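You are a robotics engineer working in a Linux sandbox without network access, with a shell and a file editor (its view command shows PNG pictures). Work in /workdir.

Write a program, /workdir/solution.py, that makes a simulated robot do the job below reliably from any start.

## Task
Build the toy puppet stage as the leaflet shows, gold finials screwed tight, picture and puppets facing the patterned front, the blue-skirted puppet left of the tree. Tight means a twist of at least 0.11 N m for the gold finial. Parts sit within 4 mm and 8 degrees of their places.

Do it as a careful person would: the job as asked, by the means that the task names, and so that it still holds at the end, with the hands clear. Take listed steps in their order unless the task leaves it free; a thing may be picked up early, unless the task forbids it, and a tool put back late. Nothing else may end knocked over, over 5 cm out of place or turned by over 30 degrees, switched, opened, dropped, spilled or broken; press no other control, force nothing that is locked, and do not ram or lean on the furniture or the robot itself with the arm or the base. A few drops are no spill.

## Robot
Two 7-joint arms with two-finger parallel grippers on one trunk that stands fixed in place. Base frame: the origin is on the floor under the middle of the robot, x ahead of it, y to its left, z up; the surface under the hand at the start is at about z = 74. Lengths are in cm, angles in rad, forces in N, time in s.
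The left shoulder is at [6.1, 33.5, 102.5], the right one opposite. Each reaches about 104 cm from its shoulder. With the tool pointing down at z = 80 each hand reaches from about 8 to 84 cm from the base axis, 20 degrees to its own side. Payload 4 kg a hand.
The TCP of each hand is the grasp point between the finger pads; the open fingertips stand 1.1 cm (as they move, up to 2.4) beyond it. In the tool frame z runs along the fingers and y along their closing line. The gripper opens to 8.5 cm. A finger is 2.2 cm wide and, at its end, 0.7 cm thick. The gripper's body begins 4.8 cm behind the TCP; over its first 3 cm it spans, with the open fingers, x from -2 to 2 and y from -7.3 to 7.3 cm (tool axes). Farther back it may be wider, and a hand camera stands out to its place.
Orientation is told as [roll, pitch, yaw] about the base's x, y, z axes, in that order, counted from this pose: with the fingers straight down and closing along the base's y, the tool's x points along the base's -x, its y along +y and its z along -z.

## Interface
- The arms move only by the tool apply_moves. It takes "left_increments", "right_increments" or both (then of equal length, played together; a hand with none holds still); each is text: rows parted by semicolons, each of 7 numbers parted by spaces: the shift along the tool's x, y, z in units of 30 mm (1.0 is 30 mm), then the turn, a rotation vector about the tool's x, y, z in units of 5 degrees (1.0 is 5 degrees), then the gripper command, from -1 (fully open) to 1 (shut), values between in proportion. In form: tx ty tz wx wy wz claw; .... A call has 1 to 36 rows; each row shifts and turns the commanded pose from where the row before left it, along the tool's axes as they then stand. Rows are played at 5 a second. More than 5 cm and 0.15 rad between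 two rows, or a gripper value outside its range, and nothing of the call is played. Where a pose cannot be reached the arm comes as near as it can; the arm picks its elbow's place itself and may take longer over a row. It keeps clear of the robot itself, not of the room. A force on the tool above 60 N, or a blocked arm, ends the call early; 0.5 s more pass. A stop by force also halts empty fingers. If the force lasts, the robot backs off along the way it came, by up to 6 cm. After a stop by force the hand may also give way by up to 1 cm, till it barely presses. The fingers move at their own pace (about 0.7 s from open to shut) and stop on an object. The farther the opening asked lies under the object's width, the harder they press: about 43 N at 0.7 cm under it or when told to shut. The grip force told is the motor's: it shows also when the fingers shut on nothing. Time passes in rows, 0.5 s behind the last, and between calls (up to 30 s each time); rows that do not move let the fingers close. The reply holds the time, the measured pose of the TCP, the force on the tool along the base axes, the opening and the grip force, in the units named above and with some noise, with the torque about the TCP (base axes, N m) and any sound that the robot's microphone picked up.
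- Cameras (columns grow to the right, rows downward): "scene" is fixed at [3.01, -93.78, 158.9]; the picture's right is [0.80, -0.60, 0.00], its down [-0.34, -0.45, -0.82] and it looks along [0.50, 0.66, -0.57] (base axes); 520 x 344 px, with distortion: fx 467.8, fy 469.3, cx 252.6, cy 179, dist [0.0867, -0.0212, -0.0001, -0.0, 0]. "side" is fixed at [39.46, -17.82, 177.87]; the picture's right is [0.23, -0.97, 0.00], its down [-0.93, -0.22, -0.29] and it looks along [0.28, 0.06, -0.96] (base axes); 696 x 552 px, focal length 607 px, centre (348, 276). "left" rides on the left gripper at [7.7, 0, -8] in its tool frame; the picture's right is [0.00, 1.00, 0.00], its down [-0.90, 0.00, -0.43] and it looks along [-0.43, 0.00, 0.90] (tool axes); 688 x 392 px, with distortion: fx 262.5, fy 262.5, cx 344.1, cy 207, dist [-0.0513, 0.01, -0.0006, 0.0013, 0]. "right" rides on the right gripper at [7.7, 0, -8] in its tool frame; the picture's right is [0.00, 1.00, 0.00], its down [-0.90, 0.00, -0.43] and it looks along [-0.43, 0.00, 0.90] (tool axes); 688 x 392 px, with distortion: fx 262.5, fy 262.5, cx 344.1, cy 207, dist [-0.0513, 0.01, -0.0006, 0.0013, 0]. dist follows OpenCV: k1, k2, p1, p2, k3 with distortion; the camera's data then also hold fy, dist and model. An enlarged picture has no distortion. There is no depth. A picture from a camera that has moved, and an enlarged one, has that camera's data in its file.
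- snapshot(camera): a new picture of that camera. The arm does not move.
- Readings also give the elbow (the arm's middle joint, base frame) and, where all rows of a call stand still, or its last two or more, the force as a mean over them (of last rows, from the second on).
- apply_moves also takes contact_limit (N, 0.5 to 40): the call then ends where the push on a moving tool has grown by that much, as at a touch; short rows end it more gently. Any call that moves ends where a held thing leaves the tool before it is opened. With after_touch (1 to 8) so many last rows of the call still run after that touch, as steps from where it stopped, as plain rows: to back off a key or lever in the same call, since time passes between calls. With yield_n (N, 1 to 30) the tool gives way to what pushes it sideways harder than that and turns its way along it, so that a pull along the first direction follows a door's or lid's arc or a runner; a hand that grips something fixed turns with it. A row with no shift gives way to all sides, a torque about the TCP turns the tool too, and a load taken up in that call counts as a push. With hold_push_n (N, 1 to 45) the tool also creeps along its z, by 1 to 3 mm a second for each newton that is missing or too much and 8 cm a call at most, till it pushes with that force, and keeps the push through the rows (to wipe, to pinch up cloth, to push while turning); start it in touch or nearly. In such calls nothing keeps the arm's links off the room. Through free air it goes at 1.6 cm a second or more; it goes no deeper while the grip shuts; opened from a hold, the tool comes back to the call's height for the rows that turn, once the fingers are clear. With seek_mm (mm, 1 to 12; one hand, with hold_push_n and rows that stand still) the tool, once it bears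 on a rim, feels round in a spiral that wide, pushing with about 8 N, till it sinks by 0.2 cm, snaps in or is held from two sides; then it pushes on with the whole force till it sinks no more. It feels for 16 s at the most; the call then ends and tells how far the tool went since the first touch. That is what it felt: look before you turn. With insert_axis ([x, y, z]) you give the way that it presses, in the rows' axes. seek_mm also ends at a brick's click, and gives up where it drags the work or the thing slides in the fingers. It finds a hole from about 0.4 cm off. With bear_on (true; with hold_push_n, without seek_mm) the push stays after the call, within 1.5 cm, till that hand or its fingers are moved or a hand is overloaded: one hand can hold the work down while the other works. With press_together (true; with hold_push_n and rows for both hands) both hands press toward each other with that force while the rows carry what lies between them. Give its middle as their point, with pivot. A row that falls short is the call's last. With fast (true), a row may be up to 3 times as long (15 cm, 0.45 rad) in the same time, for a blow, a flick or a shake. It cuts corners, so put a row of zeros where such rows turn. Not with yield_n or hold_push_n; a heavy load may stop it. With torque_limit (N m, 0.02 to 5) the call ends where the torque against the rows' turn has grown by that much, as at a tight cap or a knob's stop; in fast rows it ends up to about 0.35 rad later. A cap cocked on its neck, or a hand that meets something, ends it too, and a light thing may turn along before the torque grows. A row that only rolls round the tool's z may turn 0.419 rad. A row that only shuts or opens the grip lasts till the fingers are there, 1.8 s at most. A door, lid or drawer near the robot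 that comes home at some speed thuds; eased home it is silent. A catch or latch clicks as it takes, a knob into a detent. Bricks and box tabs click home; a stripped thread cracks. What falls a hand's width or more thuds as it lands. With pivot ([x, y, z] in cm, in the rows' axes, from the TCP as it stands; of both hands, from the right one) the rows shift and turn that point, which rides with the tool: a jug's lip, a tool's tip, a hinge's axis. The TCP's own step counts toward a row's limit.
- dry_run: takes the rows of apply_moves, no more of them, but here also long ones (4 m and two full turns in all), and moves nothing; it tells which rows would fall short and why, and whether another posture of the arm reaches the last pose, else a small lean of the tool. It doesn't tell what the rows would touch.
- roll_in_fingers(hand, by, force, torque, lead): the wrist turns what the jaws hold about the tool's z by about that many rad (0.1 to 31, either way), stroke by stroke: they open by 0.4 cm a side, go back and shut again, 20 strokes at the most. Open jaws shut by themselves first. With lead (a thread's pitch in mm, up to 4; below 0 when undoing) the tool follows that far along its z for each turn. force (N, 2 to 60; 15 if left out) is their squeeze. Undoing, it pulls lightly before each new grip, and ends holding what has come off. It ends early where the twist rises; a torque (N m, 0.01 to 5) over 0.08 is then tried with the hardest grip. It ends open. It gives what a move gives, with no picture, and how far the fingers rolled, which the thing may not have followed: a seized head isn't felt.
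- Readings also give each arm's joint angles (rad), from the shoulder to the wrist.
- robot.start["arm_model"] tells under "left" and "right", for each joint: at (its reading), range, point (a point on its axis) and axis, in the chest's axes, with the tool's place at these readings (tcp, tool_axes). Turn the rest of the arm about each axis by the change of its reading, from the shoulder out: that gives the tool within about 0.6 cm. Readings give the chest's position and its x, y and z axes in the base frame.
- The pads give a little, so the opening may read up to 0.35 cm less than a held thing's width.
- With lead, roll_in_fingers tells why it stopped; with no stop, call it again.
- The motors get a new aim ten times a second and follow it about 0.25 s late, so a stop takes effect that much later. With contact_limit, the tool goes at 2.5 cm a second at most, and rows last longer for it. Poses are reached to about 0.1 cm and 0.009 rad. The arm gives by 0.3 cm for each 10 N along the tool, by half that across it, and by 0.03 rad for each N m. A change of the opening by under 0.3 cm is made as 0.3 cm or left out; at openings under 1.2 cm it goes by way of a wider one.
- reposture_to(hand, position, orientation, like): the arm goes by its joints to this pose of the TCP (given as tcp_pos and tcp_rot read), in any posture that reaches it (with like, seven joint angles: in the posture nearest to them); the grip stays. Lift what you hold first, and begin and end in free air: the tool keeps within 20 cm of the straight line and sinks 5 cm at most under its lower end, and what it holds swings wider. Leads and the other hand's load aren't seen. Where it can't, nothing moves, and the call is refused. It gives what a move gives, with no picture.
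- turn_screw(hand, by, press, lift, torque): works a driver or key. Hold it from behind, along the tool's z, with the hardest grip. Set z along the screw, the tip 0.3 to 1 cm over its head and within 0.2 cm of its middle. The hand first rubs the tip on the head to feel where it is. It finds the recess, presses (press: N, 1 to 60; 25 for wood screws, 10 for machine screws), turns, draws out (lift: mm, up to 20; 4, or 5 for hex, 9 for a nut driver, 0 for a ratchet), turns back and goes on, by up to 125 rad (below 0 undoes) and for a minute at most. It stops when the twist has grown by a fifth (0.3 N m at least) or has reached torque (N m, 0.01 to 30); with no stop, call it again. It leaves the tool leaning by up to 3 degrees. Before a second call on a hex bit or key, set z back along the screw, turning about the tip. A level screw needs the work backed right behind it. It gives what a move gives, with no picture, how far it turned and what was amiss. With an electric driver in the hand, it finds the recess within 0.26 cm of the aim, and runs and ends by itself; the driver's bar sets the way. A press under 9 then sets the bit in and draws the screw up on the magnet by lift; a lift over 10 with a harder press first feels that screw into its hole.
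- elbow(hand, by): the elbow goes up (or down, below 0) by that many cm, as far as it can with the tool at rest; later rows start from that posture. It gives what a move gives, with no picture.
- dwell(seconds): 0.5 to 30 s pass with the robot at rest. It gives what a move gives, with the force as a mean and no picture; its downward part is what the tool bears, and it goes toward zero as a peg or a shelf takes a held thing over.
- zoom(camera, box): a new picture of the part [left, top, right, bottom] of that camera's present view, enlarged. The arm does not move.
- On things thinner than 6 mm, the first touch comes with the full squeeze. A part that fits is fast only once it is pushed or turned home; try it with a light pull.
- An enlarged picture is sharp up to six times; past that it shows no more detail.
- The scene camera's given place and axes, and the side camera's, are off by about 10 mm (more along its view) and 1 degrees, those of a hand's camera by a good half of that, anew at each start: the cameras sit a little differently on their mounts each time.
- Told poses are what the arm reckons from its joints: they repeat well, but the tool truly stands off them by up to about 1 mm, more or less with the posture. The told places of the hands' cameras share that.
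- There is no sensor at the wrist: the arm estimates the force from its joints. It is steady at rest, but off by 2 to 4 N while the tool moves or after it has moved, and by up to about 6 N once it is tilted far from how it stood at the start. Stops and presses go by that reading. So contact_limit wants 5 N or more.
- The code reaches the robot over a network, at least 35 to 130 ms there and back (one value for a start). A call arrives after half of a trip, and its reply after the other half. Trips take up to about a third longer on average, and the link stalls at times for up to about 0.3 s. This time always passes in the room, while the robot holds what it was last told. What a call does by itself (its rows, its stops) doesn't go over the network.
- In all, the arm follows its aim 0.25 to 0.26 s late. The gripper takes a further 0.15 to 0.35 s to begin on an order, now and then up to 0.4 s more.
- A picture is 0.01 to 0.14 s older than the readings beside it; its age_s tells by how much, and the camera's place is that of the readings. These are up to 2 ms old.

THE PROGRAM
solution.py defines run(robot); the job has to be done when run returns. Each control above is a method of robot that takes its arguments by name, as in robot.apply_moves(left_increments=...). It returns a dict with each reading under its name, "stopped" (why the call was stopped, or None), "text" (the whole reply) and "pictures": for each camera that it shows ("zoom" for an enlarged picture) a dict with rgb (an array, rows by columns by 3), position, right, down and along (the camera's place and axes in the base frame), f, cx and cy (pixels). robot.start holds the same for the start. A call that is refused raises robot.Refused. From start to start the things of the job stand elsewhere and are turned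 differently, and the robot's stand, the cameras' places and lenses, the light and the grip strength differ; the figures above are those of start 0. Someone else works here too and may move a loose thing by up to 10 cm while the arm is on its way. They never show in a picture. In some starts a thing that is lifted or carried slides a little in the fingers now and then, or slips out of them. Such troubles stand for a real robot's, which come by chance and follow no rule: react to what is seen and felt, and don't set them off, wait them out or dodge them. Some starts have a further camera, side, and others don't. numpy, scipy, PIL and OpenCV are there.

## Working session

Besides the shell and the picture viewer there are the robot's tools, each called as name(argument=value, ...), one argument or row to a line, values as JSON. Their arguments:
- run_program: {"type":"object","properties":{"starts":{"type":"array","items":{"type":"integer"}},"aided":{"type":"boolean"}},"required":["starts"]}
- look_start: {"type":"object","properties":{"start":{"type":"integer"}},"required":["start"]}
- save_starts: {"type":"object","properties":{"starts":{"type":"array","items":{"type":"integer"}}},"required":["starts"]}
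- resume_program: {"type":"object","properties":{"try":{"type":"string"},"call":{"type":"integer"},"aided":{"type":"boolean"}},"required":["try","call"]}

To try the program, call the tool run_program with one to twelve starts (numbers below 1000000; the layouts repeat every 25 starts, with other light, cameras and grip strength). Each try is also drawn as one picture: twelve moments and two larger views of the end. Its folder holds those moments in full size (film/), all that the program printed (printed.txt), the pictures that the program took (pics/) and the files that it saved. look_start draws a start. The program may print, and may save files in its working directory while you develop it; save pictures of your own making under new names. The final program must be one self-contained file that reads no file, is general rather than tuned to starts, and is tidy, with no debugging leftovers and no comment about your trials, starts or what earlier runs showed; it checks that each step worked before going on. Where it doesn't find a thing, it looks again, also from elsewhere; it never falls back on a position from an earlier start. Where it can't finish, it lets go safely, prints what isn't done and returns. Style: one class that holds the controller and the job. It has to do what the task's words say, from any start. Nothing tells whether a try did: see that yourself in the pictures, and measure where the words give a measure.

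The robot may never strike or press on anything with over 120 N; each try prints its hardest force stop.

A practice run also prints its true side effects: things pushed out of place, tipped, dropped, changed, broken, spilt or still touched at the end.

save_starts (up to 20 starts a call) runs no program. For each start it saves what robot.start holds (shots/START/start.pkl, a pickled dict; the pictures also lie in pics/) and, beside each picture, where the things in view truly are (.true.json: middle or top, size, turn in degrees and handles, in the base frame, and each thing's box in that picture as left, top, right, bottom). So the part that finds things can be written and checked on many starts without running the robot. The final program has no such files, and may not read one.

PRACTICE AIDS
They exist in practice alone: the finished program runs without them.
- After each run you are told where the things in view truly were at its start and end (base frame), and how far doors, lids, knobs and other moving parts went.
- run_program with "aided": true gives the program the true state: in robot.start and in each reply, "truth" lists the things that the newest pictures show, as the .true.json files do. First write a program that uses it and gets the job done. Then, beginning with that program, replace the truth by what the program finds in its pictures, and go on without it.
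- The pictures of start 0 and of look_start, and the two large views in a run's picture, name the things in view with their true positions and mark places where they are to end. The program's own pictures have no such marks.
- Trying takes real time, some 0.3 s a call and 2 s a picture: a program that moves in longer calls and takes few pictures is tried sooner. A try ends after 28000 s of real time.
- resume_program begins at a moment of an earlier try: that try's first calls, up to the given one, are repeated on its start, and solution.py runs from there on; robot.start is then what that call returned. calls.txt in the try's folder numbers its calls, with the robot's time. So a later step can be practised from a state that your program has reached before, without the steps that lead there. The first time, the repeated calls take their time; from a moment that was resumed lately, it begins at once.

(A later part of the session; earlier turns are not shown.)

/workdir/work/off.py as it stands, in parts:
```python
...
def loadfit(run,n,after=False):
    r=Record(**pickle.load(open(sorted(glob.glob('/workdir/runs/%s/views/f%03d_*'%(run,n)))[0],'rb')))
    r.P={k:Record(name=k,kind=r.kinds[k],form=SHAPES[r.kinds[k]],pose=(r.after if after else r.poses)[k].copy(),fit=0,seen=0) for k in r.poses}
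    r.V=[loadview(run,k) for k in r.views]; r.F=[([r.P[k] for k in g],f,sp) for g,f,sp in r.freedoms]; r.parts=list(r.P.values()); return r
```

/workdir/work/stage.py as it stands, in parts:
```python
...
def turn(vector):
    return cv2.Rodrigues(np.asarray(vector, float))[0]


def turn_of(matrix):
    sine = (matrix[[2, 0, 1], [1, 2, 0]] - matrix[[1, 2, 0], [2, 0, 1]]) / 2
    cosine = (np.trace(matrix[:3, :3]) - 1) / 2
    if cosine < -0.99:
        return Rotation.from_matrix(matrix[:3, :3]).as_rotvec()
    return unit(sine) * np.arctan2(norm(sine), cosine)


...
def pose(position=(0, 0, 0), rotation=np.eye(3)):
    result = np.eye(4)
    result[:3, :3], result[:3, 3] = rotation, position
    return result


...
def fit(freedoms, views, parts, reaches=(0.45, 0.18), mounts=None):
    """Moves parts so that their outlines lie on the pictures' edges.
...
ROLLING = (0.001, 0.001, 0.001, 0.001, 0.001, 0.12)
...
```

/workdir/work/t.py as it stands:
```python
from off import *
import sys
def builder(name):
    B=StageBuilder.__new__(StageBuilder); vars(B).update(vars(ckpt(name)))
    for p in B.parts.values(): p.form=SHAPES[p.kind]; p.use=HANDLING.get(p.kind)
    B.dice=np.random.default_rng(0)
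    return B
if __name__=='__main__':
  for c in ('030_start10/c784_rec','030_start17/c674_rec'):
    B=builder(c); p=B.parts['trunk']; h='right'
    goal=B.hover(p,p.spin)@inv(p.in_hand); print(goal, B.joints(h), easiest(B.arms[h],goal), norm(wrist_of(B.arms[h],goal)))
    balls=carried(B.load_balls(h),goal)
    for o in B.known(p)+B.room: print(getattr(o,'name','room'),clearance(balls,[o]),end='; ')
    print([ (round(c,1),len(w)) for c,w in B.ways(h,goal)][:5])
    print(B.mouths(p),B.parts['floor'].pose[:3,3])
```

```bash
cd /workdir/work; cat ed.py; cat devrun.py; cat mock.py | head -120; cat t13.py
```

```text
class Ed:
    def __init__(s,p): s.p='/workdir/work/'+p; s.s=open(s.p).read()
    def __enter__(s): return s
    def __exit__(s,t,*a):
        if t is None: open(s.p,'w').write(s.s)
    def rep(s,a,b):
        assert s.s.count(a)==1,(s.s.count(a),a); s.s=s.s.replace(a,b)
    def between(s,start,end,new):
        i=s.s.index(start); j=s.s.index(end,i+1) if end else len(s.s); s.s=s.s[:i]+new+s.s[j:]
"""development wrapper: logs, overlays, truth comparison, checkpoints"""
import os
os.environ['OMP_NUM_THREADS']=os.environ['OPENBLAS_NUM_THREADS']='1'
import sys,time,pickle,traceback,functools
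import stage
from off import *
cv2.setNumThreads(1)
LOG=open('log.txt','w'); B=None; OVERLAY=True; _fit=stage.fit
def rel(T):
    f=B.parts['floor'].pose; T=T if f is None else inv(f)@T
    return '%s %s'%(T[:3,3].round(2),np.degrees(turn_of(T)).round(1))
def vs_truth(p):
    if not B.truth or p.pose is None: return ''
    c=place(p.pose,p.form.middle); best=None
    for t in B.truth:
        if KIND.get(t['name'],[0])[0]==p.kind:
            d=c-np.array(t['centre'])
            if best is None or norm(d)<norm(best[0]): best=d,t
    if not best: return ' (no truth)'
    d,t=best; return ' err %s yaw %.0f tilt %.0f/%s'%(d.round(2),(np.degrees(heading(p.pose))-t['yaw']-90+90)%180-90,np.degrees(np.arccos(min(1,p.pose[2,2]))),t['tilt'])
def fit(freedoms,views,parts,*a,**k):
    if traceback.extract_stack()[-2].name=='trial': return _fit(freedoms,views,parts,*a,**k)
    before={p.name:p.pose.copy() for g,_,_ in freedoms for p in g}; who=traceback.extract_stack()[-2].name; heads=[]
    rec=dict(who=who,views=[v.n for v in views],freedoms=[([p.name for p in g],f.copy(),np.array(sp)) for g,f,sp in freedoms],poses={p.name:p.pose.copy() for p in parts},kinds={p.name:p.kind for p in parts},args=a[:1],truth=B.truth,tools={h:B.tool(h) for h in HANDS})
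    r=_fit(freedoms,views,parts,*a,**k)
    rec['after']={p.name:p.pose.copy() for p in parts}; pickle.dump(rec,open('views/f%03d_%s.pkl'%(B.n,who),'wb'))
    for g,_,_ in freedoms:
        p=g[0] if len(g)==1 else next((q for q in g if q.base is None),g[0])
        if p not in heads: heads.append(p)
    for p in heads:
        m=p.form.middle; B.say('fit/%s %s: fit %.2f seen %.0f moved %s %s%s'%(who,p.name,p.fit,p.seen,(place(p.pose,m)-place(before[p.name],m)).round(2),np.degrees(turn_of(p.pose@inv(before[p.name]))).round(1),vs_truth(p)))
    if OVERLAY:
        ims=[]
        for v in views:
            v.rgb=np.uint8(np.clip(v.image*B.grey[v.hand],0,255)); ims.append(draw(v,[p for p in parts if in_view(p,v)],parts)); del v.rgb
        H=max(i.shape[0] for i in ims); W=max(i.shape[1] for i in ims); ims=[np.pad(i,((0,H-i.shape[0]),(0,W-i.shape[1]),(0,0))) for i in ims]; cols=2 if len(ims)<5 else 3
        while len(ims)%cols and len(ims)>1: ims.append(ims[0]*0)
        cv2.imwrite('o%03d_%s_%s.jpg'%(B.n,who,heads[0].name.replace(' ','_')),np.vstack([np.hstack(ims[i:i+cols]) for i in range(0,len(ims),cols)]),[1,85])
    return r
stage.fit=fit
_trial=stage.trial
def trial(part,frame,*a):
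    g=_trial(part,frame,*a); who=traceback.extract_stack()[-2].name
    if who=='examine': B.trials.append(g)
    elif who!='guesses':
        m=part.form.middle; B.say('trial/%s %s %.2f fit %.2f at %s %s'%(who,part.name,g.score,g.fit,(place(g.pose,m)-place(part.pose,m)).round(2),np.degrees(turn_of(g.pose@inv(part.pose))).round(0)))
    return g
stage.trial=trial
class Stop(BaseException): pass
class Dev(StageBuilder):
    n=0; truth=None; depth=0; STOP=None; VERB=True
    def say(s,*a): print('%3d %6.1f %s'%(s.n,s.state['time'],' '*s.depth),*a,flush=True,file=LOG)
    def call(s,control,**k):
        s.n+=1
        try: return super().call(control,**k)
        finally:
            r=s.state
            if r.get('truth'): s.truth=r['truth']['things'] if isinstance(r['truth'],dict) else r['truth']
            if r.get('truth') and control=='zoom':
                kinds=[p.kind for p in s.held.values() if p]; vars(s).setdefault('places',{}); first=s.n<50
                for t in s.truth:
                    old=s.places.setdefault(t['name'],[])
                    if KIND.get(t['name'],[0])[0] not in kinds and all(norm(np.subtract(t['centre'],c))>.45 for c in old):
                        old.append(t['centre'])
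                        if not first: s.say('TRUTH',t['name'],t['centre'],t.get('yaw'),t.get('tilt'))
            extra=[l for l in r['text'].split('\n') if l and not l.startswith(('left','right','chest','time','truth','picture')) and 'picture' not in l]
            if control!='zoom' and (r['stopped'] or extra): s.say('  >',control,(r['stopped'] or '').split(';')[0].replace('the force on the tool changed by as much as was asked','touch'),extra if not r['stopped'] else [e for e in extra if r['stopped'] not in e],*[(h,r[h+'_ft_force']) for h in HANDS if h+'_increments' in k])
    def photo(s,hand,*a):
        v=super().photo(hand,*a); v.n=s.n; os.makedirs('views',exist_ok=True)
        pickle.dump(dict(hand=hand,pose=v.pose,f=v.f,cx=v.cx,cy=v.cy,cover=np.float16(v.cover[2::5,2::5]),grey=s.grey[hand],jpg=cv2.imencode('.jpg',np.uint8(np.clip(v.image*s.grey[hand]+.5,0,255)),[1,97,7,0x111111])[1]),open('views/%03d.pkl'%s.n,'wb')); return v
    def drive(s,hand,route):
        p=s.held[hand]; drops=vars(s).setdefault('drops',{})
        if not p or p.name not in drops: return super().drive(hand,route)
        k=drops.pop(p.name); poses=route.poses[:k+5]; steps=[inv(a)@b for a,b in zip([s.tool(hand),*poses],poses)]; op=1-2*(p.grip.width+1)/WIDEST
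        rows=[' '.join('%.5f'%v for v in(*T[:3,3]/3,*np.degrees(turn_of(T))/5,op if k<=i<k+3 else 1)) for i,T in enumerate(steps)]+['0 0 0 0 0 0 1']*3
        s.say('DROP',p.name,'at row',k); s.call('apply_moves',**{hand+'_increments':';'.join(rows)}); s.say('still held'); return False
    def save(s,tag):
        d={k:v for k,v in vars(s).items() if k not in('robot','missing')}; d['state']={k:v for k,v in s.state.items() if k!='pictures'}
        pickle.dump(d,open('c%03d_%s.pkl'%(s.n,tag.replace(' ','_')),'wb'))
def traced(name,after=None,save=False):
    f=getattr(StageBuilder,name,None)
    if f is None: return
    def g(s,*a,**k):
        tag=' '.join(x if isinstance(x,str) else x.name for x in a if isinstance(x,str) or hasattr(x,'name'))
        if save:
            s.save(name+'_'+tag)
            if s.STOP==name+' '+tag: raise Stop()
        if not after: s.say(name,tag)
        s.depth+=1
        try: r=f(s,*a,**k)
        finally: s.depth-=1
        if after: s.say(name,tag,after(s,r,*a))
        return r
    setattr(Dev,name,g)
def tips(s,r,hand,part,*a):
    F=s.parts['floor'].pose[:3,:3]; return 'tips-mouths %s part %s force %s'%(((place(part.pose,part.use.tips)-s.mouths(part))@F).round(2).tolist(),rel(part.pose),s.state[hand+'_ft_force'])
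for n in('install','screw','recover','inspect'): traced(n,save=True)
for n in('enter','lower','release','park','unwind','find','pick','withdraw','retreat','search','forget','rummage','hand_over','close_views'): traced(n)
traced('measure',tips)
traced('choose_grip',lambda s,r,p,*a:'%s cost %.1f at %s z %s x %s'%(r.hand,r.cost,r.grip.pose[:3,3].round(1),r.grip.pose[:3,2].round(2),r.grip.pose[:3,0].round(1)))
traced('set_jaws',lambda s,r,h,o:'%.2f -> %.2f %s'%(o,s.state[h+'_opening'],s.state[h+'_ft_force']))
traced('watch',lambda s,r,h,spots,*a:(lambda d:'%s az %.0f el %.0f d %.0f'%(r,np.degrees(np.arctan2(d[1],d[0])),np.degrees(np.arcsin(d[2]/norm(d))),norm(d)))(s.camera(h)[:3,3]-spots.mean(0)))
traced('stroke',lambda s,r,h,p,sq,tools:'sq %.2f angle %.0f force %s'%(sq,np.degrees((len(tools)-1)*STROKE_STEP),s.state[h+'_ft_force']))
def flute_note(s,r,h,p):
    old=vars(s).get('ripple'); s.ripple=r; t=[t for t in s.truth or [] if t['name']=='gold finial' and norm(np.subtract(t['centre'],p.pose[:3,3]))<3]
    return 'turned %.0f'%np.degrees(p.turned-THREAD)+('' if old is None else ' phase %.1f coh %.2f'%(np.degrees(np.angle(np.vdot(old,r)))/FLUTES,abs(np.vdot(old,r))/norm(old)/norm(r)))+''.join(' TRUE z %.1f yaw %s'%(u['centre'][2],u['yaw']) for u in t)
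traced('flutes',flute_note)
def note(*a):
    e=sys.exc_info()[1]
    if e is not None: B.say('TROUBLE',e,'<'.join(f.name for f in traceback.extract_tb(e.__traceback__)[::-1] if f.name!='g'))
    else: B.say('PRINT',*a)
    print(B.n,*a)
stage.print=note
traced('choose_stroke',lambda s,r,p,*a:'%s n %d z %s'%(r[0],len(r[2]),r[1].pose[:3,2].round(2)))
traced('guesses',lambda s,r,p,*a:' | '.join('%.2f %.2f (%.1f %.1f %.0f)'%(g.score,g.fit,*g.pose[:2,3],np.degrees(heading(g.pose))) for g in r))
traced('check',lambda s,r,h,p,*a:'sunk %s'%s.sunk(p).round(2)+'off %s'%(lambda D:(D[:3,3].round(2),np.degrees(turn_of(D)).round(1)))(inv(s.parts['floor'].pose@p.seat)@p.pose).__repr__())
_ex=StageBuilder.examine
def examine(s,part,frame):
    s.trials=[]; n0=s.n; s.save('examine_'+part.name); s.depth+=1
    try: _ex(s,part,frame)
    finally: s.depth-=1
    G=sorted(s.trials,key=lambda g:-(g.fit-.45)*g.seen); D=[]; s.trials=[]
    for x in G:
        if all(apart(x.pose,y.pose)[1]>.5 if part.kind!='finial' else x.pose[:3,2]@y.pose[:3,2]<.9 for y in D): D.append(x)
    s.say('examine',part.name,'views %d-%d'%(n0+1,s.n),'n',len(G),'FOUND' if part.pose is not None else 'no',vs_truth(part),' | '.join('%.1f %.2f %.2f t%.0f'%((x.fit-.45)*x.seen,x.fit,x.score,np.degrees(np.arccos(np.clip(x.pose[2,2],-1,1)))) for x in D[:3]))
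    pickle.dump(dict(frame=frame,views=s.last_views,pose=part.pose,truth=s.truth,best=G[0].pose),open('views/e%03d.pkl'%n0,'wb'))
Dev.examine=examine
_cv=Dev.close_views
def close_views(s,*a):
    V=_cv(s,*a); s.last_views=[v.n for v in V]; return V
Dev.close_views=close_views
traced('choose_takeover',None) if False else None
def start(robot,checkpoint=None,stop=None,cls=Dev):
    global B
    if checkpoint:
        import glob
        B=cls.__new__(cls); vars(B).update(pickle.load(open(glob.glob('/workdir/runs/'+checkpoint+'*')[0],'rb'))); B.robot=robot; B.state=robot.start; B.depth=0; B.dice=np.random.default_rng(0)
        for p in B.parts.values(): p.form=SHAPES[p.kind]; p.use=HANDLING.get(p.kind)
    else: B=cls(robot)
    B.STOP=stop; return B
def guarded(f,*a):
    t=time.time()
    try: f(*a)
    except Stop: B.say('stop')
    except Exception as e: traceback.print_exc(file=LOG); print(B.n,repr(e))
    import resource
    B.say('end: cpu %.0f s, real %.0f s, mem %d MB'%(time.process_time(),time.time()-t,resource.getrusage(0).ru_maxrss/1024))
"""kinematic mock: checks planning on all layouts without pictures"""
import sys,time,copy,traceback
from off import *
import stage
class Fake:
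    class Refused(Exception): pass
    def __init__(s,n):
        s.start=pickle.load(open('/workdir/shots/%d/start.pkl'%n,'rb')); st=s.start
        chest=pose(st['chest position'],np.transpose(st['chest axes']))
        s.arms={h:arm_of(st['arm_model'][h],chest) for h in HANDS}; s.q={h:np.array(st[h+'_joint angles']) for h in HANDS}
        s.cmd={h:forward(s.arms[h],s.q[h])[0] for h in HANDS}; s.open={h:8.5 for h in HANDS}; s.t=0; s.width={h:0 for h in HANDS}; s.calls=0; s.worst=0; s.elbows=0; s.reps=0; s.wide={h:Record(**{**vars(a),'low':a.low-.1,'high':a.high+.1}) for h,a in s.arms.items()}
    def reply(s,stopped=None):
        r=dict(stopped=stopped,time=s.t,text='')
        for h in HANDS:
            T=forward(s.arms[h],s.q[h])[0]; r[h+'_tcp_pos']=T[:3,3]; r[h+'_tcp_rot']=Rotation.from_matrix(T[:3,:3]@TOOL_DOWN).as_euler('xyz'); r[h+'_joint angles']=s.q[h].copy(); r[h+'_opening']=s.open[h]; r[h+'_torque']=r[h+'_ft_force']=np.zeros(3)
        return r
    def elbow(s,hand,by):
        a=s.arms[hand]; q=s.q[hand]; s.t+=2; s.elbows+=1
        z0=forward(a,q)[1][3,2]
        for _ in range(200):
            if forward(a,q)[1][3,2]>z0+by: break
            T,P,A=forward(a,q); J=np.c_[np.cross(A,T[:3,3]-P),30*A].T; n=np.linalg.svd(J)[2][-1]*.02
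            up=[forward(a,q+k*n)[1][3,2]-P[3,2] for k in(1,-1)]
            if max(up)<.002: break
            t=follow(a,q+n*(1 if up[0]>up[1] else -1),[s.cmd[hand]])
            if t is None or (np.minimum(t[-1]-a.low,a.high-t[-1])<.07).any(): break
            q=t[-1]
        s.q[hand]=q; return s.reply()
    def reposture_to(s,hand,position,orientation,like):
        s.t+=15; s.reps+=1; s.q[hand]=np.array(like); s.cmd[hand]=forward(s.arms[hand],s.q[hand])[0]; return s.reply()
    def apply_moves(s,**kw):
        s.calls+=1
        for h in HANDS:
            if h+'_increments' not in kw: continue
            rows=[np.array(r.split(),float) for r in kw[h+'_increments'].split(';')]; assert len(rows)<=36
            for r in rows:
                assert norm(r[:3])*3<=5 and np.radians(norm(r[3:6])*5)<=(.419 if norm(r[3:5])<1e-4 else .15),r
                goal=s.cmd[h]@pose(r[:3]*3,turn(np.radians(r[3:6]*5))); tr=follow(s.wide[h],s.q[h],line(s.cmd[h],goal,.6,.025)+[goal])
                if tr is None: print('   !! falls short',h,s.q[h]); return s.reply()
                s.q[h]=tr[-1]; s.cmd[h]=goal; s.t+=max(.2,norm(r[:3])*3/2.5 if 'contact_limit' in kw else 0); s.worst=max(s.worst,strain(s.arms[h],s.q[h]))
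                w=max((1-r[6])/2*8.5,s.width[h]); 
                if abs(w-s.open[h])>.3 and len(rows)==1: s.t+=.8
                s.open[h]=w
        s.t+=.65; return s.reply()
class Mock(StageBuilder):
    def __init__(s,n):
        super().__init__(Fake(n)); s.n=n; s.state=s.robot.reply(); s.bias={h:np.zeros(3) for h in HANDS}; s.pics=0; s.log=[]
        P=layout(n); by=lambda k:[p.pose for p in P if p.kind==k]; T={k:by(k)[0] for k in('floor','post holder','figure holder','gable','trunk')}
        T['right finial'],T['left finial']=by('finial'); rng=np.random.default_rng(n)
        T['leaflet']=T['floor']@pose((rng.uniform(14,17),rng.uniform(-3,3),-2.4),turn(rng.uniform(-.15,.15)*Z)); s.T=T
    def photo(s,hand,points=None): s.pics+=1; return Record(hand=hand,pose=s.camera(hand))
    def search(s,part,views):
        part.pose=s.T[part.name].copy(); part.fit=1
        if part.packings: part.packings=[dict(part.packings[0])]; s.tidy(part)
        return True
    def stroke(s,hand,part,sq,tools):
        super().stroke(hand,part,sq,tools); part.true=min(getattr(part,'true',0)+(len(tools)-1)*STROKE_STEP,THREAD+.7)
    def flutes(s,hand,part): return np.array([np.exp(1j*FLUTES*getattr(part,'true',0))])
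    def confirm(s,*a): pass
    def choose_stroke(s,part,f):
        t=time.process_time(); r=super().choose_stroke(part,f); s.robot.width[r[0]]=2.5; s.log.append('      stroke %s n %d z %s %.1fs'%(r[0],len(r[2]),r[1].pose[:3,2].round(2),time.process_time()-t)); return r
    def spot(s,hand,part,*a): s.pics+=1
    def choose_grip(s,part):
        t=time.process_time(); p=super().choose_grip(part); s.robot.width[p.hand]=p.grip.width
        T=s.entry(part,0)@p.grip.pose; T=inv(s.parts['floor'].pose)@T
        s.log.append('%-13s %-5s cost %4.1f at %s z %s cam %s  %.1fs'%(part.name,p.hand,p.cost,p.grip.pose[:3,3].round(1),T[:3,2].round(2),T[:3,0].round(1),time.process_time()-t)); return p
    def watch(s,hand,marks,earlier,needed):
        t=time.process_time(); t0=s.robot.t; ok=super().watch(hand,marks,earlier,needed); d=s.camera(hand)[:3,3]-marks.mean(0)
        s.log.append('      watch %s az %4.0f el %2.0f d %2.0f seen %.2f own %d  %.1fs cpu %.1f'%(hand,np.degrees(np.arctan2(d[1],d[0])),np.degrees(np.arcsin(d[2]/norm(d))),norm(d),s.visible(s.camera(hand)[:3,3],marks,s.robot_balls(OTHER[hand])),len(earlier),s.robot.t-t0,time.process_time()-t)+' %s doubt %.1f'%(ok,doubt([*earlier,unit(d)]))); return ok
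    def check(s,hand,part,short=0):
        f=s.parts['floor']; f.packings[0][part.name]=shifted(part.seat,short*Z); s.tidy(f)
    def release(s,hand,*a):
        s.robot.width[hand]=0; super().release(hand,*a)
def nofit(freedoms,*a,**k):
    for g,_,_ in freedoms:
        for p in g: p.fit=1; p.seen=20
stage.fit=nofit; stage.trial=lambda p,f,*a:Record(pose=f,score=1.5,fit=.7); stage.match=lambda form,views,frames,*a,**k:(0,frames[len(frames)//2]); stage.template=lambda *a,**k:0; stage.agreement=lambda *a:[1]
def note(*a):
    e=sys.exc_info()[1]
    if e is not None: print('   TROUBLE',e,'<'.join(f.name for f in traceback.extract_tb(e.__traceback__)[::-1]))
stage.print=note
if __name__=='__main__':
    for n in eval(sys.argv[1]):
        t=time.process_time(); m=Mock(n); err=''
        try: m.build()
        except Exception as e: err=repr(e)+' '+'<'.join(f.name for f in traceback.extract_tb(e.__traceback__)[::-1])+(traceback.format_exc() if not isinstance(e,RuntimeError) else '')
        if len(sys.argv)>2: print('\n'.join(m.log))
        print(n,'sim %.0f s, calls %d pics %d cpu %.0f strain %.1f elbows %d reps %d'%(m.robot.t,m.robot.calls,m.pics,time.process_time()-t,m.robot.worst,m.robot.elbows,m.robot.reps),sum(p.done for p in m.parts.values()),err,m.log[-1] if err and m.log else '',flush=True)
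from t import *
for c in ('040_start412/c126_inst','040_start412/c135_rec','040_start412/c159_inst','040_start412/c168_rec','040_start412/c200_rec','040_start412/c231_rec'):
    B=builder(c); p=B.parts['backdrop']; h='right'; arm=B.arms[h]
    if 'inst' in c:
        plan=B.choose_grip(p); goal=p.pose@plan.stance@plan.grip.pose
        print(c,plan.hand,plan.cost,'span',norm(wrist_of(arm,goal)),arm.reach,'goal in part',(inv(p.pose)@goal)[:3].round(2).tolist(),'depth',plan.grip.depth, 'easiest',easiest(arm,goal))
    else:
        T=B.tool(h); print(c,'span',norm(wrist_of(arm,T)).round(2),'tool in part',(inv(p.pose)@T)[:3].round(2).tolist(),B.joints(h),B.state['right_opening'],B.state['text'][:300].replace('\n','|'))
        for o in B.known(): 
            g=clearance(carried(hand_balls(B.state['right_opening']),T),[o])[0]
            if g<3: print('   ',o.name,g.round(2))
```

```bash
cd /workdir/work; cat droptest.py; cat fall.py; cat off.py; cat t.py; nproc; free -g; df -h /workdir | tail -1
```

```text
from devrun import *
def droptest(robot,checkpoint,name,row,stop=None):
    b=start(robot,checkpoint=checkpoint,stop=stop); b.drops={name:row}; p=b.parts[name]
    def go():
        ok=b.persist(b.install,p); b.say('RESULT',ok); print('RESULT',ok)
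    guarded(go)
def ticket(tag):
    for k in range(99):
        try: os.makedirs('/tmp/tickets/%s/%d'%(tag,k)); return k
        except FileExistsError: pass
class NoScrew(Dev):
    def screw(s,part): pass
import devrun; devrun.NoScrew=NoScrew
def scenario(robot,tag,plans):
    k=ticket(tag); names,drops=plans[k%len(plans)]; b=start(robot,cls=NoScrew); rng=np.random.default_rng(k+len(tag)*100)
    b.drops={n:int(rng.integers(2,6)) for n in drops}; b.say('SCENARIO',k,b.drops)
    def go():
        if not b.persist(b.survey): return
        for n in names:
            p=b.parts[n]; need=list(p.supports)+(['gable'] if p.kind=='finial' else [])
            if all(q=='floor' or b.parts[q].done for q in need):
                ok=b.persist(b.install,p); b.say('RESULT',n,ok); print('RESULT',n,ok)
                if not ok:
                    for h in HANDS: b.persist(b.withdraw,h)
                    p.kind0=p.pose
                    if p.pose is None: b.missing=lambda old=b.missing,p=p:[q for q in old() if q is not p]
    guarded(go)
ALL=[n for n,*_ in STEPS]; EARLY=ALL[:6]; LATE=ALL[:4]+ALL[6:]
"""mock: rescue planning for synthetic fallen poses"""
from mock import *
import mock
class M(Mock):
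    def grasp(s,hand,part,grip,stance):
        s.robot.width[hand]=grip.width; super().grasp(hand,part,grip,stance)
    def hand_over(s,giver,part):
        s.over+=1; t=time.process_time(); r=super().hand_over(giver,part); s.log.append('hand over cpu %.1f'%(time.process_time()-t)); return r
def setup(n,name,seed):
    m=M(n); m.over=0; m.calibrate=lambda f:None; m.survey(); rng=np.random.default_rng(seed); f=m.parts['floor']
    for nm,*_ in STEPS:
        p=m.parts[nm]
        if p.base: m.parts[p.base].packings[0].pop(nm)
        if nm==name: break
        f.packings[0][nm]=p.seat; m.tidy(f); p.done=True
    a,b=place(p.pose,p.form.middle),place(f.pose@p.seat,p.form.middle); p.haunts=[p.pose]; p.base=None; p.pose=None; others=m.known()
    for _ in range(3000):
        k=rng.integers(len(FALLEN[p.kind].rests)); at=a+(b-a)*rng.uniform(0,1)+rng.normal(size=3)*5
        for level in (0,2.2,2.4):
            T=shifted(pose(rotation=turn(rng.uniform(0,7)*Z))@resting(p.form,FALLEN[p.kind].rests[k]),(*at[:2],74+level)); sk=np.insert(place(T,p.form.skin),3,0,axis=1)
            mid=np.array([[*at[:2],74+level-.5,0]])
            if sk[:,0].min()>45 and clearance(sk+(0,0,.1,0),others)>0.05 and (level==0 or clearance(mid,others)<0):
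                p.pose,p.fallen=T,True; return m,p,k,level
def one(n,name,seed,verbose=False):
    m,p,k,level=setup(n,name,seed); t=time.process_time(); t0=m.robot.t; T=p.pose.copy(); err=''
    try: m.install(p) if p.kind!='finial' else (setattr(m,'screw',lambda p:None),m.install(p))
    except RuntimeError as e: err=str(e)+' '+'<'.join(f.name for f in traceback.extract_tb(e.__traceback__)[::-1][:4])
    print('%2d %-13s seed %d rest %d lev %.1f at %s over %d sim %.0f cpu %.0f %s %s'%(n,name,seed,k,level,place(T,p.form.middle)[:2].round(0),m.over,m.robot.t-t0,time.process_time()-t,m.log[0][14:30] if m.log else '',err or 'ok'),flush=True)
    if verbose: print('\n'.join(m.log))
    return m,p,T
if __name__=='__main__':
    for name in sys.argv[1].split(','):
        for seed in eval(sys.argv[2]): one(seed%25,name,seed,len(sys.argv)>3)
"""offline helpers"""
import pickle,json,time,sys
from stage import *
np.set_printoptions(precision=3,suppress=True,linewidth=160)
KIND={'stage floor':('floor',1.2),'grooved stage post':('post',-8.05),'black trestle':('trestle',-1.25),'painted backdrop':('backdrop',-7.4),'carved gable':('gable',-2.7),'green banana trunk':('trunk',0),'blue-skirted little puppet':('blue puppet',-3.5),'red-faced little puppet':('red puppet',-3.5),'leaf-shaped tree':('tree',-3.8),'gold finial':('finial',-1.45),'figure holder':('figure holder',1.1),'post holder':('post holder',1.1)}
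def true_parts(things):
    out=[]
    for t in things:
        if t['name'] in KIND:
            k,dz=KIND[t['name']]; T=pose(np.array(t['centre'])+dz*Z,turn(np.radians(t['yaw']+90)*Z))
            if k=='post': T=T@pose((0,0,0),turn(np.pi*Z))
            if k in('finial','gable'): T[2,3]=t['foot_top_z'][0]
            if k in('post','trestle'): T[2,3]=t['foot_top_z'][0]+1.7
            out.append(Record(name=k,kind=k,form=SHAPES[k],pose=T,fit=0,tilt=t['tilt']))
    return out
def layout(s):
    import glob
    seen=[];
    for f in glob.glob('/workdir/shots/%d/pics/*.true.json'%(s%25)):
        for t in json.load(open(f))['things']:
            if not any(t['name']==u['name'] and t['centre']==u['centre'] for u in seen): seen.append(t)
    P=true_parts(seen); by=lambda k:[p for p in P if p.kind==k]
    if not by('post holder'):
        T=by('trestle')[0].pose.copy(); T[:3,3]=np.mean([p.pose[:3,3] for p in by('post')+by('trestle')],0); P.append(Record(name='post holder',kind='post holder',form=SHAPES['post holder'],pose=T,fit=0))
    if not by('figure holder'):
        T=by('backdrop')[0].pose@pose((-6,0,1.8)); P.append(Record(name='figure holder',kind='figure holder',form=SHAPES['figure holder'],pose=T,fit=0))
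    return sorted(P,key=lambda p:(list(SHAPES).index(p.kind),p.pose[1,3]))
def mkview(p,hand,grey=None,opening=(8.5,8.5),delta=None):
    rgb=p['rgb']
    if 'dist' in p: rgb=cv2.undistort(rgb,np.array([[p['f'],0,p['cx']],[0,p['f'],p['cy']],[0,0,1]]),np.array(p['dist']))
    R=Rotation.from_matrix(np.c_[p['right'],p['down'],p['along']]).as_matrix()
    v=Record(hand=hand,pose=pose(p['position'],R),f=p['f'],cx=p['cx'],cy=p['cy'],maps=None,rgb=rgb)
    if delta is not None: v.pose=v.pose@nudge(delta)
    balls=[]
    for h,w in zip(HANDS,opening):
        b=hand_balls(w); b[:,:3]=place(pose(*p['tcp'][h]),b[:,:3]); balls.append(b)
    v.cover=robot_cover(v,np.vstack(balls),rgb.shape[:2])
    if grey is None:
        r,c,s=pixels(v,grid(np.arange(52,80,1),np.arange(-50,35,1),[74])); px=rgb[r[s],c[s]].astype(float)
        sat=np.ptp(np.log(px+10),axis=1); grey=np.median(px[sat<np.median(sat)],0)
    v.grey=grey; v.image=(rgb/grey).astype(np.float32); return v
def draw(v,parts,allparts=None,scale=1,cover=False):
    im=cv2.resize(v.rgb[...,::-1],None,fx=scale,fy=scale,interpolation=cv2.INTER_CUBIC)
    if cover:
        m=cv2.resize(np.isfinite(v.cover).astype(np.uint8),None,fx=scale,fy=scale); cv2.drawContours(im,cv2.findContours(m,cv2.RETR_LIST,cv2.CHAIN_APPROX_NONE)[0],-1,(255,0,255),1)
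    for p in parts:
        l=outline(p,v,allparts or parts); c,r,_=project(v,l.points)
        for a,b in zip(c,r): cv2.circle(im,(int(((a+.5)*scale-.5)*16),int(((b+.5)*scale-.5)*16)),14,(255,255,0),-1,cv2.LINE_AA,4)
    return im[::-1,::-1].copy() if v.pose[2,1]>0 or (abs(v.pose[2,1])<.3 and v.pose[0,1]>0) else im
def sheet(ims,cols,out='m.png'):
    H=max(i.shape[0] for i in ims); W=max(i.shape[1] for i in ims); ims=[np.pad(i,((0,H-i.shape[0]),(0,W-i.shape[1]),(0,0))) for i in ims]
    while len(ims)%cols: ims.append(ims[0]*0)
    cv2.imwrite('/workdir/work/'+out,np.vstack([np.hstack(ims[i:i+cols]) for i in range(0,len(ims),cols)]))
L=lambda f:pickle.load(open('/workdir/runs/'+f+'.pkl','rb'))
import glob
def ckpt(name):
    return Record(**pickle.load(open(sorted(glob.glob('/workdir/runs/'+name+'*'))[0],'rb')))
def loadview(run,n):
    v=Record(**pickle.load(open('/workdir/runs/%s/views/%03d.pkl'%(run,n),'rb')),maps=None); v.rgb=cv2.imdecode(v.jpg,1)
    v.cover=cv2.resize(np.float32(v.cover),v.rgb.shape[1::-1],interpolation=cv2.INTER_NEAREST); v.image=np.float32(v.rgb/v.grey); return v
import os

def loadfit(run,n,after=False):
    r=Record(**pickle.load(open(sorted(glob.glob('/workdir/runs/%s/views/f%03d_*'%(run,n)))[0],'rb')))
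    r.P={k:Record(name=k,kind=r.kinds[k],form=SHAPES[r.kinds[k]],pose=(r.after if after else r.poses)[k].copy(),fit=0,seen=0) for k in r.poses}
    r.V=[loadview(run,k) for k in r.views]; r.F=[([r.P[k] for k in g],f,sp) for g,f,sp in r.freedoms]; r.parts=list(r.P.values()); return r
from off import *
import sys
def builder(name):
    B=StageBuilder.__new__(StageBuilder); vars(B).update(vars(ckpt(name)))
    for p in B.parts.values(): p.form=SHAPES[p.kind]; p.use=HANDLING.get(p.kind)
    B.dice=np.random.default_rng(0)
    return B
if __name__=='__main__':
  for c in ('030_start10/c784_rec','030_start17/c674_rec'):
    B=builder(c); p=B.parts['trunk']; h='right'
    goal=B.hover(p,p.spin)@inv(p.in_hand); print(goal, B.joints(h), easiest(B.arms[h],goal), norm(wrist_of(B.arms[h],goal)))
    balls=carried(B.load_balls(h),goal)
    for o in B.known(p)+B.room: print(getattr(o,'name','room'),clearance(balls,[o]),end='; ')
    print([ (round(c,1),len(w)) for c,w in B.ways(h,goal)][:5])
    print(B.mouths(p),B.parts['floor'].pose[:3,3])
2
               total        used        free      shared  buff/cache   available
Mem:               3           0           3           0           0           3
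Swap:              0           0           0
/dev/vda        252G   15G   67G  19% /
```

```bash
cd /workdir/work; export OMP_NUM_THREADS=1 OPENBLAS_NUM_THREADS=1; cat > t16.py <<'E'
from off import *
import re
AX=pose(rotation=turn(np.pi/2*X))
for run in sorted(glob.glob('/workdir/runs/040_*'))+['/workdir/runs/039_start304']:
    run=run.split('/')[-1]
    ns=[int(l.split()[0]) for l in open('/workdir/runs/%s/log.txt'%run) if 'fit/measure trunk' in l and 'fit/measure' in l]
    out=[]
    for n in ns[:12]:
        r=loadfit(run,n)
        if r.F[0][0][0].name!='trunk' or len(r.F[0][0])>1 or r.F[0][2][0]<.3: continue
        p=r.P['trunk']; T0=p.pose.copy()
        fit([r.F[0],([p],p.pose@AX,ROLLING)]+r.F[1:],r.V,r.parts,*r.args)
        out.append('%d: %.1f (%.2f)'%(n,np.degrees(turn_of(inv(T0)@p.pose))[1],p.fit))
    print(run,' | '.join(out),flush=True)
E
python t16.py
```

```text
040_start412 
040_start413 776: -0.9 (0.76) | 790: -0.8 (0.75) | 806: -1.3 (0.75)
040_start414 699: 0.5 (0.82) | 708: 0.8 (0.81) | 724: 0.4 (0.81)
040_start415 711: 0.2 (0.74) | 715: 1.4 (0.77) | 732: -0.2 (0.79)
040_start416 704: 0.2 (0.79) | 708: 0.2 (0.78) | 719: 0.3 (0.78)
040_start417 733: 1.4 (0.77) | 737: 1.2 (0.75) | 753: 0.7 (0.78)
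040_start418 711: 0.3 (0.79) | 719: 0.6 (0.78) | 739: 0.2 (0.80)
040_start419 769: -4.0 (0.81) | 773: -3.4 (0.79) | 787: -3.4 (0.80)
040_start420 709: 0.5 (0.76) | 713: 0.5 (0.76) | 724: 0.4 (0.77)
040_start421 692: -0.6 (0.81) | 696: 1.2 (0.77) | 709: -0.2 (0.77)
040_start422 698: -0.8 (0.80) | 702: -0.2 (0.81) | 720: -0.4 (0.81)
040_start423 724: 0.5 (0.78) | 728: 0.7 (0.76) | 743: 0.2 (0.79)
039_start304 592: -5.2 (0.74) | 597: -5.2 (0.74) | 612: -5.0 (0.67) | 656: -5.4 (0.74) | 662: -7.7 (0.72) | 676: -8.8 (0.71)
```

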